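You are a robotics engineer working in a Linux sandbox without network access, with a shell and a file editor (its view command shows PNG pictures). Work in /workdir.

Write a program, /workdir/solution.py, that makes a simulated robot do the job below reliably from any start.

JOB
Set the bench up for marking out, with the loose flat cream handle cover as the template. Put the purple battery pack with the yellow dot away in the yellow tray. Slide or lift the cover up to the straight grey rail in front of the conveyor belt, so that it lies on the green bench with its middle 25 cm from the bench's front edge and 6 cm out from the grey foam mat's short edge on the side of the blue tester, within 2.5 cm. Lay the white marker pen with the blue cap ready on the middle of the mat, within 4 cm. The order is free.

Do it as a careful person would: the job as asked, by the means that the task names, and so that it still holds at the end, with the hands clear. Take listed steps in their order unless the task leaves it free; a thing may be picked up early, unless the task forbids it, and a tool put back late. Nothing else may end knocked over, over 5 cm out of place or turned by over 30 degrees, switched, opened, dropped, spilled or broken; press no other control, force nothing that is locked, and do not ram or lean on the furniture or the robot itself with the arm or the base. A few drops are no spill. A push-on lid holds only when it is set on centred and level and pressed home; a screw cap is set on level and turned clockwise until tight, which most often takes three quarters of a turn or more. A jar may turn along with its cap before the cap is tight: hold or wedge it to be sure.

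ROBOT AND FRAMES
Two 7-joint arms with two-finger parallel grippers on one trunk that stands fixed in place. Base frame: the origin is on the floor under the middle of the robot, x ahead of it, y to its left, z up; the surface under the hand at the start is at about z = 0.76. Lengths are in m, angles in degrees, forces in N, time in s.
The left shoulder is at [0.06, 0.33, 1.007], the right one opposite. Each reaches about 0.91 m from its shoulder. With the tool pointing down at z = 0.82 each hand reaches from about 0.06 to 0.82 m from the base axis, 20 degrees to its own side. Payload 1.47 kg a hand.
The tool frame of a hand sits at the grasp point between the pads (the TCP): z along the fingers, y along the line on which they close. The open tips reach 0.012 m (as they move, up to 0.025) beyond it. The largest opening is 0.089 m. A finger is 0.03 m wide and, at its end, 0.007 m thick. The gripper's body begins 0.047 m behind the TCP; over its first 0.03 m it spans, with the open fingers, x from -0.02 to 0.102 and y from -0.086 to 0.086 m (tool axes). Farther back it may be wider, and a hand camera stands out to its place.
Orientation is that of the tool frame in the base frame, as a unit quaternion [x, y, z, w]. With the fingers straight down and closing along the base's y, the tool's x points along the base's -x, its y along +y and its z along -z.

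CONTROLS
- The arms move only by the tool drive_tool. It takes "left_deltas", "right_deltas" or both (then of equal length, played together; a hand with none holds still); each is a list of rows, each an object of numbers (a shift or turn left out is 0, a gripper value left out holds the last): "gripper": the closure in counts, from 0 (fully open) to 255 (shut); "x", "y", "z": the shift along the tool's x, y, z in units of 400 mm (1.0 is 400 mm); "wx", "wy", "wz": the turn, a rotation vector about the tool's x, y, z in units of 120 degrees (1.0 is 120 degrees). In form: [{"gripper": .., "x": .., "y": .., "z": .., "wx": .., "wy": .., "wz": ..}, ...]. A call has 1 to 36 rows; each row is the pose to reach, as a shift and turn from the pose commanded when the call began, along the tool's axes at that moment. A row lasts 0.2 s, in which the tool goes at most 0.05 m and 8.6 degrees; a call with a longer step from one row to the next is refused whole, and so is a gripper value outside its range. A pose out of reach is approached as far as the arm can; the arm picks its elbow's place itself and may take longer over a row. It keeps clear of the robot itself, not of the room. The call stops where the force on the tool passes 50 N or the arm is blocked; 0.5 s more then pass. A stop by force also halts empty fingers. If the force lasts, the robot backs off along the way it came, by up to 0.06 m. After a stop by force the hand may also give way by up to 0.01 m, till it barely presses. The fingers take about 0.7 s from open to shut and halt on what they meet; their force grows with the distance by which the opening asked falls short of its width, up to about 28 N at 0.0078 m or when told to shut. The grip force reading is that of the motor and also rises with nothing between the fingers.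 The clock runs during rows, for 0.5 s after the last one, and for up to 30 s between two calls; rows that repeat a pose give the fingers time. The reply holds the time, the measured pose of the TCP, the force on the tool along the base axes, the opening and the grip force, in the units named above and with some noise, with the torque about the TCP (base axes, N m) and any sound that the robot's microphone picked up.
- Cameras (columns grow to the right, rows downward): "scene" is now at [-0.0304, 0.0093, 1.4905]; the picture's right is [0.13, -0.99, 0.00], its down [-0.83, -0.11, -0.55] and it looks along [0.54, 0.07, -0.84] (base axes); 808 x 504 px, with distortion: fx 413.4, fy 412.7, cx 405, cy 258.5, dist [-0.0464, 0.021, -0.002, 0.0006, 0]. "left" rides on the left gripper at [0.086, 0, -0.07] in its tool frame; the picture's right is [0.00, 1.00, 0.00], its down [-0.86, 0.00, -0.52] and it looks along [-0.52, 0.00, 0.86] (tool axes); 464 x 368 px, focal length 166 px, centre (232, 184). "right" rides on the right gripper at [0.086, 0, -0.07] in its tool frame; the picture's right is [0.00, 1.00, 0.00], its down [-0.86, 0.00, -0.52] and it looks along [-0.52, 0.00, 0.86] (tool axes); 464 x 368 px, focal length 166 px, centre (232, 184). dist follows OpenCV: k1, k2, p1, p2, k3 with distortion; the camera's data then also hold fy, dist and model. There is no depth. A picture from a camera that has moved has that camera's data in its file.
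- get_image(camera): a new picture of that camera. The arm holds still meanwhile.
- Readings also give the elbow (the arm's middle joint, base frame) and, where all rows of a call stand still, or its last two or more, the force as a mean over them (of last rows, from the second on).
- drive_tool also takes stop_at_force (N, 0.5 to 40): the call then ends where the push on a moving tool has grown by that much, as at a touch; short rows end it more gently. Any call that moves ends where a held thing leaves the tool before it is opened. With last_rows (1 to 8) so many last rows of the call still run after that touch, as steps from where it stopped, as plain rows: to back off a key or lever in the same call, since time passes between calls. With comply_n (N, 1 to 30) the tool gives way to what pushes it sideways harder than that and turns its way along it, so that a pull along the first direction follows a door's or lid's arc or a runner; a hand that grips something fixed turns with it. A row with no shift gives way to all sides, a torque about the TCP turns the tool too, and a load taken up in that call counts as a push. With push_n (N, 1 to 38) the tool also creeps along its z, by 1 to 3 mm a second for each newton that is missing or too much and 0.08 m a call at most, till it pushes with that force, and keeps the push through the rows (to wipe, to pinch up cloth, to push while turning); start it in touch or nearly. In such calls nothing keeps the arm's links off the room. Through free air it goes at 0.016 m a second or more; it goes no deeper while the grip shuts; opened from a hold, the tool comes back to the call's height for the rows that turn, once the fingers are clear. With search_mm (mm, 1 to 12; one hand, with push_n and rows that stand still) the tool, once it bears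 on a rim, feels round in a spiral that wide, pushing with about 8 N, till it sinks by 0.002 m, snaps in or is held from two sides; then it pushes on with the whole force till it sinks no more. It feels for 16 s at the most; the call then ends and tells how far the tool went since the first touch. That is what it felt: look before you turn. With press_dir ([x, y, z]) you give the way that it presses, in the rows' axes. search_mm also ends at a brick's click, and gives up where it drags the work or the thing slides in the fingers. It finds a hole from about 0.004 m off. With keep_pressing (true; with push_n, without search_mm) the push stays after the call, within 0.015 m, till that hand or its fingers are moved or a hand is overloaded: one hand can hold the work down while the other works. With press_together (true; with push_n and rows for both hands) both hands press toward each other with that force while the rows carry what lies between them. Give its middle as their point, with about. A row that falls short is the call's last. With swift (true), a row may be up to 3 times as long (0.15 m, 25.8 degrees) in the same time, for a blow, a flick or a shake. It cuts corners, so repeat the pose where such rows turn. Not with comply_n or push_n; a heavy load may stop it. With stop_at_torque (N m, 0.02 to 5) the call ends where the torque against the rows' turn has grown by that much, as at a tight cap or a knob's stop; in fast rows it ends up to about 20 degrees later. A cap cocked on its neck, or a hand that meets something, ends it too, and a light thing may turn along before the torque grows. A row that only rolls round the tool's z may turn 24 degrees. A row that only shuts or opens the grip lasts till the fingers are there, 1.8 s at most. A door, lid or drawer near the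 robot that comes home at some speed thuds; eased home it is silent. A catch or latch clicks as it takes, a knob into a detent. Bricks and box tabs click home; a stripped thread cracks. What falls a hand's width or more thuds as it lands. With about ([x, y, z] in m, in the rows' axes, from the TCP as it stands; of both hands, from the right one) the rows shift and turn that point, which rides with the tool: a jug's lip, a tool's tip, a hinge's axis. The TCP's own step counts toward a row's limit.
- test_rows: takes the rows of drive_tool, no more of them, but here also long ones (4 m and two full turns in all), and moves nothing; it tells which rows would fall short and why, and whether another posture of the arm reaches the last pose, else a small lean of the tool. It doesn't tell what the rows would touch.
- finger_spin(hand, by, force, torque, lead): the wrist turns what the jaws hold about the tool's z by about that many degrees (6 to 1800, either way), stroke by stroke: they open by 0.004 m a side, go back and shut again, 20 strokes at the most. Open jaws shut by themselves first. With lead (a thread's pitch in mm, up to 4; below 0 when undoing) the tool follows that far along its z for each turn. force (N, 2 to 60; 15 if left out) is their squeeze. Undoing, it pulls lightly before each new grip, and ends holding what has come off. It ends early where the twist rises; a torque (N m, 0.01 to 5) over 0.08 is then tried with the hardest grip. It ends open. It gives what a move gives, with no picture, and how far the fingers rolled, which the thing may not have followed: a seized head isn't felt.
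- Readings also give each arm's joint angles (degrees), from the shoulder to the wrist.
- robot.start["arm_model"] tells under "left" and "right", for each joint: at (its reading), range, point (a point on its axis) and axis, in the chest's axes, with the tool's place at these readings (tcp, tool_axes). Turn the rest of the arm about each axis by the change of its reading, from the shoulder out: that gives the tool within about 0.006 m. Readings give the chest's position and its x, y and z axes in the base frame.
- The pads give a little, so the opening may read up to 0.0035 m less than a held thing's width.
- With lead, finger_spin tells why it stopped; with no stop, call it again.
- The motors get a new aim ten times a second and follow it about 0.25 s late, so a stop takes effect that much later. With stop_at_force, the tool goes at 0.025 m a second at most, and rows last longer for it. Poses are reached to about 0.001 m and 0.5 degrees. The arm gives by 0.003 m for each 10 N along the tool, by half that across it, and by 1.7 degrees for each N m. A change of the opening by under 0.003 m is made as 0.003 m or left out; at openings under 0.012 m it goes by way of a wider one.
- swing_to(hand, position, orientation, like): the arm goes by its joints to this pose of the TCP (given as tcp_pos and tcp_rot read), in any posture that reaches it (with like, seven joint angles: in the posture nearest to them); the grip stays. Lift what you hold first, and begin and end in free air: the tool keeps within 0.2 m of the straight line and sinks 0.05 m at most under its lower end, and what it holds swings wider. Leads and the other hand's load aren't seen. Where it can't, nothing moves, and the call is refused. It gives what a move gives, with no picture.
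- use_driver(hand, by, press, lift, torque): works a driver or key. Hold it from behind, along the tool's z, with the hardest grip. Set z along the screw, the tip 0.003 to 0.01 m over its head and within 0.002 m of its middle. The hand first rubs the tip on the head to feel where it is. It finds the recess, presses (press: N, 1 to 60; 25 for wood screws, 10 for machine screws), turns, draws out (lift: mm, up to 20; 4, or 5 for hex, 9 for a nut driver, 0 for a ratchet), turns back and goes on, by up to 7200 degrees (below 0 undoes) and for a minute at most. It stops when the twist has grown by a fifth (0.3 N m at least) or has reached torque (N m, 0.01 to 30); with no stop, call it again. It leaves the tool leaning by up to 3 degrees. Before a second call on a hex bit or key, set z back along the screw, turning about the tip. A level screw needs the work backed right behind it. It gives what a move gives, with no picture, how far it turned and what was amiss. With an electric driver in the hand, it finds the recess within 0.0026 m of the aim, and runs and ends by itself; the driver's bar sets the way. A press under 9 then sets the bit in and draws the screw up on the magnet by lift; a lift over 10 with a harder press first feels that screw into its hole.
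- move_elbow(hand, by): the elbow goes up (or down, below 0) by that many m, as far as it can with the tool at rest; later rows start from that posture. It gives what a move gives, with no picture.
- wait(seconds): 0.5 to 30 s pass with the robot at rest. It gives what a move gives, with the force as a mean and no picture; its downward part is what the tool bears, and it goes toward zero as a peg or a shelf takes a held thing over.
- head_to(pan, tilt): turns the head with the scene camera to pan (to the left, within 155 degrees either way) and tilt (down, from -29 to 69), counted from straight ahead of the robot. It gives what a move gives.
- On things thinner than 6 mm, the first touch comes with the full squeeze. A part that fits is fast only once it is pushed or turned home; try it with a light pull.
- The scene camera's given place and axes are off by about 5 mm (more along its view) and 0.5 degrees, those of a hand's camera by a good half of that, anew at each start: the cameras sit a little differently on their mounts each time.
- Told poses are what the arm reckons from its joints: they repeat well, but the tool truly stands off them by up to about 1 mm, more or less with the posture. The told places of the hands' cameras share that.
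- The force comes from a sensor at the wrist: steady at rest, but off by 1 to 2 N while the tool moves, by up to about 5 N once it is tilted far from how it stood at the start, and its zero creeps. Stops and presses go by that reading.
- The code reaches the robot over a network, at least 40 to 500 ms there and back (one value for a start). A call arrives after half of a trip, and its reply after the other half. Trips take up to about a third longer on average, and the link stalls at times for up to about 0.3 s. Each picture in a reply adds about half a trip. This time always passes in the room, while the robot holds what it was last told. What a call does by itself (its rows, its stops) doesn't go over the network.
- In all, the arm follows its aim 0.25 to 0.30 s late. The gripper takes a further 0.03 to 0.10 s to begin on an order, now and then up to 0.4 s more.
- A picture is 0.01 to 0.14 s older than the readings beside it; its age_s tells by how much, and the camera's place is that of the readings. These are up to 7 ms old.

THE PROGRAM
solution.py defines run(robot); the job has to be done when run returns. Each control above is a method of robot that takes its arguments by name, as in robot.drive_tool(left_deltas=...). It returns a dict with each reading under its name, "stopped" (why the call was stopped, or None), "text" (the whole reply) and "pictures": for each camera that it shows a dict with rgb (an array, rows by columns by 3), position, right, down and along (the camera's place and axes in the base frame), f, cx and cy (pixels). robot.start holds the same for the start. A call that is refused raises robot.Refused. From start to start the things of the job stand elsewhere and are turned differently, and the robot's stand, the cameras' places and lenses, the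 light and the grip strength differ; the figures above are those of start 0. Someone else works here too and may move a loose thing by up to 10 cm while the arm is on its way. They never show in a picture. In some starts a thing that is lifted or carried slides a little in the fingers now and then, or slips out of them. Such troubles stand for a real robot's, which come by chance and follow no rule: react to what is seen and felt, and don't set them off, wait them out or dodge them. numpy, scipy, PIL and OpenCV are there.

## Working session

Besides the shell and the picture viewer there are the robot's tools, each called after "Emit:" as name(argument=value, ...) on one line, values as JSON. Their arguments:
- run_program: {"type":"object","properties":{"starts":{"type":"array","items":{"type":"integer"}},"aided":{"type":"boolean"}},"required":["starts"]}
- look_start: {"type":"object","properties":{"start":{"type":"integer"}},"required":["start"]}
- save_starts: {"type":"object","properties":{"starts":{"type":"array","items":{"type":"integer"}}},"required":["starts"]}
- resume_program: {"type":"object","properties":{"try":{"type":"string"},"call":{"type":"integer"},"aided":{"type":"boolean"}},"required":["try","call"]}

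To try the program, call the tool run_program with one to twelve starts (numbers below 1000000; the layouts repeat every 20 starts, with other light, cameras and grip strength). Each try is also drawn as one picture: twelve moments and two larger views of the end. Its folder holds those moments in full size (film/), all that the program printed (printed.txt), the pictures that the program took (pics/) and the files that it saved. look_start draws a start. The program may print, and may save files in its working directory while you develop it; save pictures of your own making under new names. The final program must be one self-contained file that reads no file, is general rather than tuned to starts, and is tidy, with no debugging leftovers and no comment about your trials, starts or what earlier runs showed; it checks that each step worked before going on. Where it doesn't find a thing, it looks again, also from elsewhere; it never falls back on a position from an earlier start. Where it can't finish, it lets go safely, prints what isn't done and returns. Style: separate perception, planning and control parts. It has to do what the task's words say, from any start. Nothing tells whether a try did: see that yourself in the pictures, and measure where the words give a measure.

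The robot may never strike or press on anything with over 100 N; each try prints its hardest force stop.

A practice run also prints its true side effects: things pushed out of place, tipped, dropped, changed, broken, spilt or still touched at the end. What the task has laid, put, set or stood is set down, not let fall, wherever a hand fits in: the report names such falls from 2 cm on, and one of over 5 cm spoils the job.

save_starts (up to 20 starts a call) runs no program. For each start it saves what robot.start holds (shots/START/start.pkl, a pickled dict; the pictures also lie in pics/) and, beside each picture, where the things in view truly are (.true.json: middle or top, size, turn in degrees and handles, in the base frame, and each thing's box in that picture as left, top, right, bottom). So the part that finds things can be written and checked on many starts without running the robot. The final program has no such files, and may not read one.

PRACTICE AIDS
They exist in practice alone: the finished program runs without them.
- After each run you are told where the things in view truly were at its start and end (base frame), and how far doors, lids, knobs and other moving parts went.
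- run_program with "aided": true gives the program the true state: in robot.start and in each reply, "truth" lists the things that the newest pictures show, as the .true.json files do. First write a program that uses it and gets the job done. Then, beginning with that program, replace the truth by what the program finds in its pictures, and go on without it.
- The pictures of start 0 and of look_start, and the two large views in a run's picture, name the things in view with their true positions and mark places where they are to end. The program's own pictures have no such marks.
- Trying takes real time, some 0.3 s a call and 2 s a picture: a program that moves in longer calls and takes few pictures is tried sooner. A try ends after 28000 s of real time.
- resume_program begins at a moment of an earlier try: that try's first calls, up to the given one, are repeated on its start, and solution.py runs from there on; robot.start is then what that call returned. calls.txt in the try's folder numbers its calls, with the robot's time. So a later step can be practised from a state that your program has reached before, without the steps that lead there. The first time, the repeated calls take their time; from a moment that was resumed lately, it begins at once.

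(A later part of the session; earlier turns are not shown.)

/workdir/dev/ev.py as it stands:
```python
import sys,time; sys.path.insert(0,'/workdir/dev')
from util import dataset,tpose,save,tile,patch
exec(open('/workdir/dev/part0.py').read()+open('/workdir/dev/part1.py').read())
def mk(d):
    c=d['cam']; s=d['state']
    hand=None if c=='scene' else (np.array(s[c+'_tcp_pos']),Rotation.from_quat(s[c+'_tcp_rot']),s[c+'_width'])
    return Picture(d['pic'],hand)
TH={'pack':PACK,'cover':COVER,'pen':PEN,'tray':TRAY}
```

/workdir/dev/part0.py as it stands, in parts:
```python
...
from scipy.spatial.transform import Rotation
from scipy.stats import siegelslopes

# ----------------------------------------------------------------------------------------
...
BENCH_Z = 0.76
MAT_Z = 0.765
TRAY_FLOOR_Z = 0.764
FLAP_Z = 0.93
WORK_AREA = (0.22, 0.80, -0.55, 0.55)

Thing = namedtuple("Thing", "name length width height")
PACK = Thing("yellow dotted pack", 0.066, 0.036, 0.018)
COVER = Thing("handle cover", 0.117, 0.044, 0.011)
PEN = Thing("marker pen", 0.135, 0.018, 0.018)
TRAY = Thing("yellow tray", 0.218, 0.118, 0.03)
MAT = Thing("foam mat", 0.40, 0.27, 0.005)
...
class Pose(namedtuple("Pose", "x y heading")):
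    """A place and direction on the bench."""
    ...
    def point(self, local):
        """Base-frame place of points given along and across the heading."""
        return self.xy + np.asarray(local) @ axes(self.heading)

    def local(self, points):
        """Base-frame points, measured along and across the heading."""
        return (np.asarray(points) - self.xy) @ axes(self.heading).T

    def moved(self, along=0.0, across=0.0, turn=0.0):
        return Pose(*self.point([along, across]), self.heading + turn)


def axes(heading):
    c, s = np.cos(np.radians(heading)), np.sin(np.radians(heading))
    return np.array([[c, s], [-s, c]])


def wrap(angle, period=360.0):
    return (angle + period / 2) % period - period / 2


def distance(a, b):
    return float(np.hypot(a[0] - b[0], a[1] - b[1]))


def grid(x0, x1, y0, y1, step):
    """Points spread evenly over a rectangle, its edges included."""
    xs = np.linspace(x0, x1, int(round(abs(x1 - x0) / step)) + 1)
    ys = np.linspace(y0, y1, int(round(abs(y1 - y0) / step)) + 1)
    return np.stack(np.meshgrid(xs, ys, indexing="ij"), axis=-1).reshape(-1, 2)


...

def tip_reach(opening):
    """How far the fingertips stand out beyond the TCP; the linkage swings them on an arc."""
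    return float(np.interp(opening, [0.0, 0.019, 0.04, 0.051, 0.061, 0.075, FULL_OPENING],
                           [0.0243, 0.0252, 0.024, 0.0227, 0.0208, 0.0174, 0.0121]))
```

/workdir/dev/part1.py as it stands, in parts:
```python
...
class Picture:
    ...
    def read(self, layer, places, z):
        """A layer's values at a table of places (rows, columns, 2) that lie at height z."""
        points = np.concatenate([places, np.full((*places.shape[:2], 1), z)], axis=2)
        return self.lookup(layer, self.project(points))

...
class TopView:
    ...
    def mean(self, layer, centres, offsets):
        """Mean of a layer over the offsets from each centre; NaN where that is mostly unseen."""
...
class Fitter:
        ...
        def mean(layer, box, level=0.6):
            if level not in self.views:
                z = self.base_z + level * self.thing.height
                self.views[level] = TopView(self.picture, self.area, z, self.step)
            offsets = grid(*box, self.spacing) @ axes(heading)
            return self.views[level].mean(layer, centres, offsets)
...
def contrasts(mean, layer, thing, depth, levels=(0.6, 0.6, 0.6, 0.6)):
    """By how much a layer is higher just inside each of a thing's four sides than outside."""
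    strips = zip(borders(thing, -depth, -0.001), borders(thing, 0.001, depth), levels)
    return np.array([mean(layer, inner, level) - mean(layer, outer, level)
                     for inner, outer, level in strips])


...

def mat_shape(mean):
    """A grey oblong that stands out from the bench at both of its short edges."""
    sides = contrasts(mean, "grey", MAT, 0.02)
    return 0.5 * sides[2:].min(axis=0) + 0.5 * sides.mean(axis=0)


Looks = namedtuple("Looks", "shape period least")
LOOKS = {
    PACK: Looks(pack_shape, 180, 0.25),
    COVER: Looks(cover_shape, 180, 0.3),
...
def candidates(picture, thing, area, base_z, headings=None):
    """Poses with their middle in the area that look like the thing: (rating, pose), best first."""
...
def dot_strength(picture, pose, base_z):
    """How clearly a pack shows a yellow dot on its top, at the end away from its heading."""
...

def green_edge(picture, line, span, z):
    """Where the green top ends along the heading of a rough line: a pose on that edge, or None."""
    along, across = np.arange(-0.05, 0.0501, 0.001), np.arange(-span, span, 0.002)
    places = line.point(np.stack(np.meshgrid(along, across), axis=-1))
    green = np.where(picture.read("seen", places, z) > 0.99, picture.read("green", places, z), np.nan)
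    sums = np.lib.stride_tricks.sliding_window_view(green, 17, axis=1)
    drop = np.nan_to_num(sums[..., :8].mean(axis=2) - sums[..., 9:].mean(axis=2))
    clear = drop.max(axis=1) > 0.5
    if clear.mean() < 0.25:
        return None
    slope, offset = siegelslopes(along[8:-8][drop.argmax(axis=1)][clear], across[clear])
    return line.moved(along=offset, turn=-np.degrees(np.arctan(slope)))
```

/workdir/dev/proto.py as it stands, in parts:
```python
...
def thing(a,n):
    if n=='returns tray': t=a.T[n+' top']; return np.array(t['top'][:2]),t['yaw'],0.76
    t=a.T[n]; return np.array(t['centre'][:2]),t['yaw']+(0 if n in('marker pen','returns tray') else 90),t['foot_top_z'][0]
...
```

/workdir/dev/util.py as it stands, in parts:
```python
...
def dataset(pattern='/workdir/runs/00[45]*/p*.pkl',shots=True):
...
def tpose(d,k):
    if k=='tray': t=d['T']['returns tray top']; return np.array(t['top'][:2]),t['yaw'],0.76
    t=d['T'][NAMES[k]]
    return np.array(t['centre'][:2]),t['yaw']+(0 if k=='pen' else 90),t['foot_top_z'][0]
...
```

View /workdir/dev/o.png

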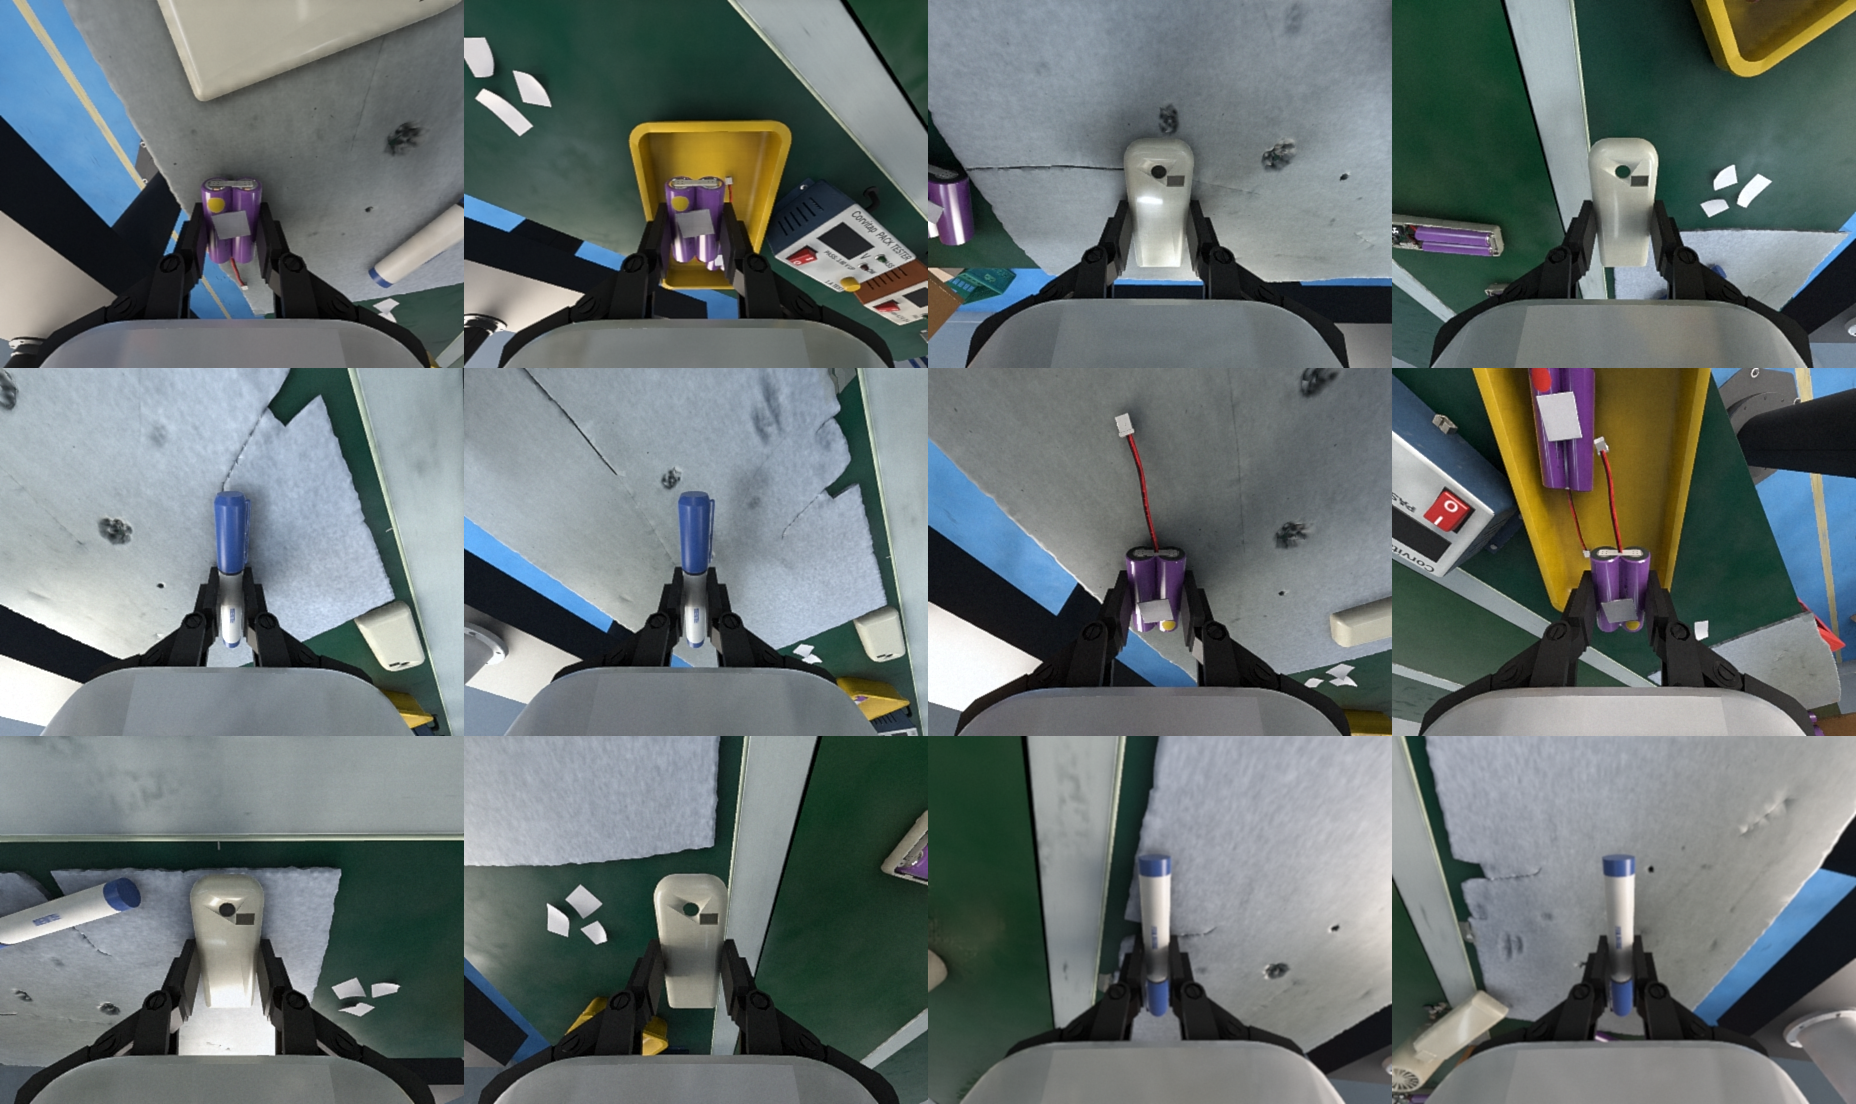

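```bash
cd /workdir/dev; python3 - <<'E'
s=open('part0.py').read()
s=s.replace("from scipy.stats import siegelslopes\n","")
s=s.replace("TRAY_FLOOR_Z = 0.764\nFLAP_Z = 0.93\nWORK_AREA = (0.22, 0.80, -0.55, 0.55)\n","REST_Z = (BENCH_Z + MAT_Z) / 2\n")
s=s.replace('''def axes(heading):''','''class Bench(namedtuple("Bench", "mat side front rail edge")):
    """The bench, measured from the mat's middle with the heading away from the robot.

    side is +1 if the tester stands to the left and -1 if to the right; the carton is opposite.
    front and rail lie along the heading; edge is the mat's short edge on the tester's side.
    """

    def place(self, depth, out, turn=0.0):
        """The pose at a depth from the front edge and a distance out from the mat's edge."""
        return self.mat.moved(self.front + depth, self.side * (self.edge + out), turn)

    def measure(self, place):
        """Depth from the front edge and distance out from the mat's edge."""
        along, across = self.mat.local(place[:2])
        return along - self.front, self.side * across - self.edge

    def area(self, near, far):
        """A box round the bench top between two distances out from the mat's edge."""
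        corners = np.array([self.place(depth, out).xy for out in (near, far)
                            for depth in (-0.01, self.rail - self.front + 0.02)])
        return corners[:, 0].min(), corners[:, 0].max(), corners[:, 1].min(), corners[:, 1].max()


def axes(heading):''')
s=s.replace('''def tip_reach(''','''def gap(points, thing, pose):
    """The least distance from some points to a thing's outline; below zero inside it."""
    beyond = np.abs(pose.local(points)) - [thing.length / 2, thing.width / 2]
    return float((np.linalg.norm(np.maximum(beyond, 0), axis=-1)
                  + np.minimum(beyond.max(axis=-1), 0)).min())


def tip_reach(''')
open('part0.py','w').write(s)

s=open('part1.py').read()
i=s.index('def mat_shape'); j=s.index('Looks = namedtuple')
s=s[:i]+'''def mat_shape(mean):
    """A grey oblong with a strip of green bench along the whole of each short edge."""
    a, b = MAT.length / 2, MAT.width / 2
    strips = [mean("green", (s * (a + 0.005), s * (a + 0.03), 0.015 - b, b - 0.015)) for s in (-1, 1)]
    sides = contrasts(mean, "grey", MAT, 0.015)
    return 0.3 * sides[2:].min(axis=0) + 0.4 * sides.mean(axis=0) + 0.3 * np.mean(strips, axis=0)


'''+s[j:]
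i=s.index('def green_edge')
s=s[:i]+'''def find(picture, thing, area):
    """The pose of a thing with its middle in the area, or None if it is not seen there."""
    found = candidates(picture, thing, area, BENCH_Z if thing is TRAY else REST_Z)
    return found[0][1] if found else None


def find_packs(picture, area):
    """Every pack in the area, heading away from its yellow dot: (dot strength, pose), best first."""
    packs = []
    for _, pose in candidates(picture, PACK, area, REST_Z):
        if all(distance(pose, other) > 0.025 for _, other in packs):
            packs.append(max((dot_strength(picture, way, REST_Z), way)
                             for way in (pose, pose.moved(turn=180))))
    return sorted(packs, reverse=True)


def find_mat(picture):
    """The mat's middle, heading away from the robot, or None."""
    found = candidates(picture, MAT, (0.3, 0.75, -0.45, 0.45), BENCH_Z, np.arange(60, 121, 7.5))
    return found[0][1].moved(turn=-90) if found else None


def tester_side(picture, mat):
    """+1 if the blue tester stands to the left of the mat, -1 if to the right."""
    def blue(side):
        spots = mat.point(grid(0.0, MAT.width / 2, side * 0.35, side * 0.65, 0.004))
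        return picture.read("blue", spots[None], BENCH_Z + 0.03).mean()
    return max((-1, 1), key=blue)


def green_edge(picture, line, span, z):
    """How far ahead of a rough line the green top ends; NaN if no such edge is seen."""
    along, across = np.arange(-0.05, 0.0501, 0.001), np.arange(-span, span, 0.002)
    places = line.point(np.stack(np.meshgrid(along, across), axis=-1))
    green = np.where(picture.read("seen", places, z) > 0.99, picture.read("green", places, z), np.nan)
    windows = np.lib.stride_tricks.sliding_window_view(green, 17, axis=1)
    drop = np.nan_to_num(windows[..., :8].mean(axis=2) - windows[..., 9:].mean(axis=2))
    clear = drop.max(axis=1) > 0.5
    return np.median(along[8:-8][drop.argmax(axis=1)][clear]) if clear.mean() > 0.25 else np.nan


def find_edges(picture, mat, side):
    """The bench's front edge, the rail and the mat's short edge, as Bench holds them."""
    a, b = MAT.width / 2, MAT.length / 2
    beside = side * (b + 0.07)
    return np.array([
        -a - green_edge(picture, mat.moved(-a, beside, 180), 0.06, BENCH_Z),
        a + 0.02 + green_edge(picture, mat.moved(a + 0.02, beside), 0.06, BENCH_Z),
        b - green_edge(picture, mat.moved(0, side * b, -side * 90), 0.1, MAT_Z)])


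def held_shift(picture, thing, tool, base_z):
    """How far a held thing's middle lies from the TCP along the tool's x, judged by its near end."""
    layer, least = {PACK: ("purple", 0.3), COVER: ("cream", 0.06), PEN: ("blue", 0.3)}[thing]
    along = np.arange(max(thing.length / 2 - 0.07, -0.005), thing.length / 2 + 0.06, 0.001)
    across = np.linspace(-0.3, 0.3, 9) * thing.width
    places = tool.point(np.stack(np.meshgrid(along, across), axis=-1))
    profile = picture.read(layer, places, base_z + 0.7 * thing.height).mean(axis=0)
    windows = np.lib.stride_tricks.sliding_window_view(profile, 13)
    drop = windows[:, :6].mean(axis=1) - windows[:, 7:].mean(axis=1)
    return along[6:-6][drop.argmax()] - thing.length / 2 if drop.max() > least else None
'''
open('part1.py','w').write(s)
E
cat > ev2.py <<'E'
from ev import *
D=[d for d in dataset() if d['tag'] in('start','survey','end') and d['cam']=='scene']
R=[]
for d in D:
    m=np.array(d['T']['foam mat top']['top'][:2]); P=mk(d)
    C=candidates(P,MAT,(0.3,0.75,-0.45,0.45),BENCH_Z,np.arange(60,121,7.5)); mat=find_mat(P)
    e=find_edges(P,mat,-1)
    R.append([C[0][0],C[1][0] if len(C)>1 else 0,*((mat.xy-m)*1000),mat.heading,tester_side(P,mat),*e*1000])
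R=np.array(R); np.set_printoptions(precision=2,suppress=True,linewidth=150); print(np.percentile(R,[0,10,50,90,100],axis=0))
D=[d for d in dataset(shots=False) if d['tag'] in('gripped','over')]
for k,w0 in(('pack',.036),('cover',.044),('pen',.017)):
  for tag in('gripped','over'):
    o=[]
    for d in D:
        c=d['cam']; s=d['state']; w=s[c+'_width']; p=np.array(s[c+'_tcp_pos'])
        if abs(w-w0)>.003 or d['tag']!=tag: continue
        x=Rotation.from_quat(s[c+'_tcp_rot']).apply([1,0,0]); tool=Pose(p[0],p[1],np.degrees(np.arctan2(x[1],x[0])))
        h=held_shift(mk(d),TH[k],tool,p[2]-tip_reach(w)-0.0015); tp,hd,z=tpose(d,k)
        o.append('None' if h is None else '%.0f/%.0f'%(h*1000,tool.local(tp)[0]*1000))
    print(k,tag,o)
E
python3 ev2.py
```

```text
[[  0.63   0.52 -11.96  -6.75  -0.55  -1.      nan    nan 199.  ]
 [  0.67   0.53  -6.58  -0.71  -0.13  -1.      nan    nan 200.  ]
 [  0.71   0.63   2.28   7.08   0.29  -1.      nan    nan 201.  ]
 [  0.74   0.65  11.4   12.25   1.06  -1.      nan    nan 203.  ]
 [  0.76   0.66  60.92  15.09   1.37  -1.      nan    nan 204.  ]]
pack gripped ['-2/1', '0/0', '-4/-0', '-1/1', '-2/0', '-1/0', '-2/-0']
pack over ['-1/0', '2/1', '-4/-0', '0/1', '-1/2', '-1/-0', '-2/0']
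cover gripped ['2/0', '4/1', '3/0', '-1/-0', '3/0', '1/-0', '4/-0']
cover over ['2/-1', '4/2', '54/1', '1/-0', '4/0', '1/-1', '3/-1']
pen gripped ['-1/0', '2/0', '3/-0', '2/-1', '1/-1', '2/-0', '3/1']
pen over ['-1/1', '1/-0', '1/0', '1/-0', '0/-0', '2/0', '3/1']
```

```bash
cd /workdir/dev; python3 - <<'E'
s=open('part1.py').read()
s=s.replace('''    sides = contrasts(mean, "grey", MAT, 0.015)
    return 0.3 * sides[2:].min(axis=0) + 0.4 * sides.mean(axis=0) + 0.3 * np.mean(strips, axis=0)
''','''    near, far, *short = contrasts(mean, "grey", MAT, 0.015)
    return 0.3 * (np.min(short, axis=0) + np.mean(strips, axis=0) + near) + 0.1 * far
''')
open('part1.py','w').write(s)
E
python3 ev2.py | head -5
cat > ev4.py <<'E'
from ev import *
from multiprocessing import Pool
cv2.setNumThreads(1)
D=[d for d in dataset(*(sys.argv[1:2]),shots=len(sys.argv)<3) if d['tag'] not in('gripped','lifted','over','carry')]
def one(i):
    d=D[i]; P=mk(d); m=np.array(d['T']['foam mat top']['top'][:2])
    area=(m[0]-0.14,m[0]+0.17,m[1]-0.62,m[1]+0.19)
    F=find_packs(P,area); out=[]
    for k in('yellow dotted pack','red dotted pack'):
        t=d['T'].get(k)
        if t is None: continue
        p=np.array(t['centre'][:2]); hd=t['yaw']+90
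        vis=P.read('seen',Pose(*p,hd).point(grid(-.04,.04,-.026,.026,.005))[None],0.775).mean()
        f=[(s,q) for s,q in F if distance(q,p)<0.025]
        tp,th,_=tpose(d,'tray'); intray=gap([p],TRAY,Pose(*tp,th))<0
        out.append((k,d['id'],d['cam'],d['tag'],vis,intray,f[0][0] if f else np.nan,wrap(f[0][1].heading-hd) if f else np.nan,distance(f[0][1],p) if f else np.nan))
    ps=[d['T'][k]['centre'][:2] for k in('yellow dotted pack','red dotted pack') if k in d['T']]
    out+=[('false',d['id'],d['cam'],d['tag'],1,False,s,*(q.xy-m)) for s,q in F if min(distance(q,p) for p in ps)>0.025]
    return out
R=sum(Pool(2).map(one,range(len(D))),[])
for k in('yellow dotted pack','red dotted pack'):
  for it in(False,True):
    for cam in('scene','hand'):
        A=[r for r in R if r[0]==k and r[5]==it and r[4]>0.97 and (r[2]=='scene')==(cam=='scene')]
        if not A: continue
        B=[r for r in A if r[6]==r[6]]
        print(k,'tray' if it else 'mat',cam,len(A),'missed',[r[1] for r in A if r[6]!=r[6]][:6],len(A)-len(B),'dot',np.percentile([r[6] for r in B],[0,10,50,90,100]).round(2),'flipped',sum(abs(r[7])>90 for r in B),'hd',np.percentile([abs(wrap(r[7],180)) for r in B],[50,90,100]).round(0),'pos',np.percentile([r[8]*1000 for r in B],[50,90,100]).round(0))
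print([(r[1],*np.round(r[6:],2).tolist()) for r in R if r[0]=='false'][:12])
E
python3 ev4.py
```

```text
[[   0.59    0.    -12.17   -6.66   -1.02   -1.   -132.       nan  199.  ]
 [   0.67    0.43   -6.6    -0.89   -0.58   -1.   -131.       nan  199.4 ]
 [   0.71    0.5     2.21    7.17   -0.06   -1.   -128.       nan  202.  ]
 [   0.73    0.52    9.62   12.08    0.49   -1.   -127.       nan  203.  ]
 [   0.74    0.53   11.43   14.96    0.85   -1.   -126.       nan  204.  ]]
yellow dotted pack mat scene 28 missed [] 0 dot [0.04 0.18 0.68 0.8  0.84] flipped 0 hd [ 1. 10. 13.] pos [ 8. 12. 13.]
yellow dotted pack mat hand 58 missed ['s3left'] 1 dot [0.07 0.32 0.89 1.   1.  ] flipped 0 hd [ 1.  6. 33.] pos [ 3.  6. 12.]
yellow dotted pack tray scene 11 missed [] 0 dot [0.17 0.17 0.6  0.65 0.78] flipped 0 hd [ 1. 10. 10.] pos [ 6. 13. 13.]
yellow dotted pack tray hand 24 missed [] 0 dot [0.49 0.7  0.98 1.   1.  ] flipped 0 hd [ 1.  7. 11.] pos [3. 5. 8.]
red dotted pack tray scene 31 missed [] 0 dot [0.   0.   0.   0.02 0.04] flipped 23 hd [2. 4. 5.] pos [ 7. 14. 14.]
red dotted pack tray hand 41 missed [] 0 dot [0.   0.   0.   0.05 0.15] flipped 21 hd [ 1.  3. 16.] pos [3. 7. 8.]
[('s1scene', 0.01, -0.02, -0.49), ('s1right', 0.84, 0.02, -0.48), ('s1right', 0.0, -0.01, -0.5), ('s4scene', 0.0, -0.04, -0.47), ('s4right', 0.0, -0.03, -0.48), ('s5right', 0.88, -0.0, -0.5), ('s6scene', 0.0, 0.03, -0.15), ('s8scene', 0.0, 0.09, -0.38), ('s8right', 0.0, 0.1, -0.39), ('s9scene', 0.0, 0.09, -0.38), ('s9right', 0.0, 0.08, -0.39), ('s11scene', 0.0, -0.02, -0.49)]
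```

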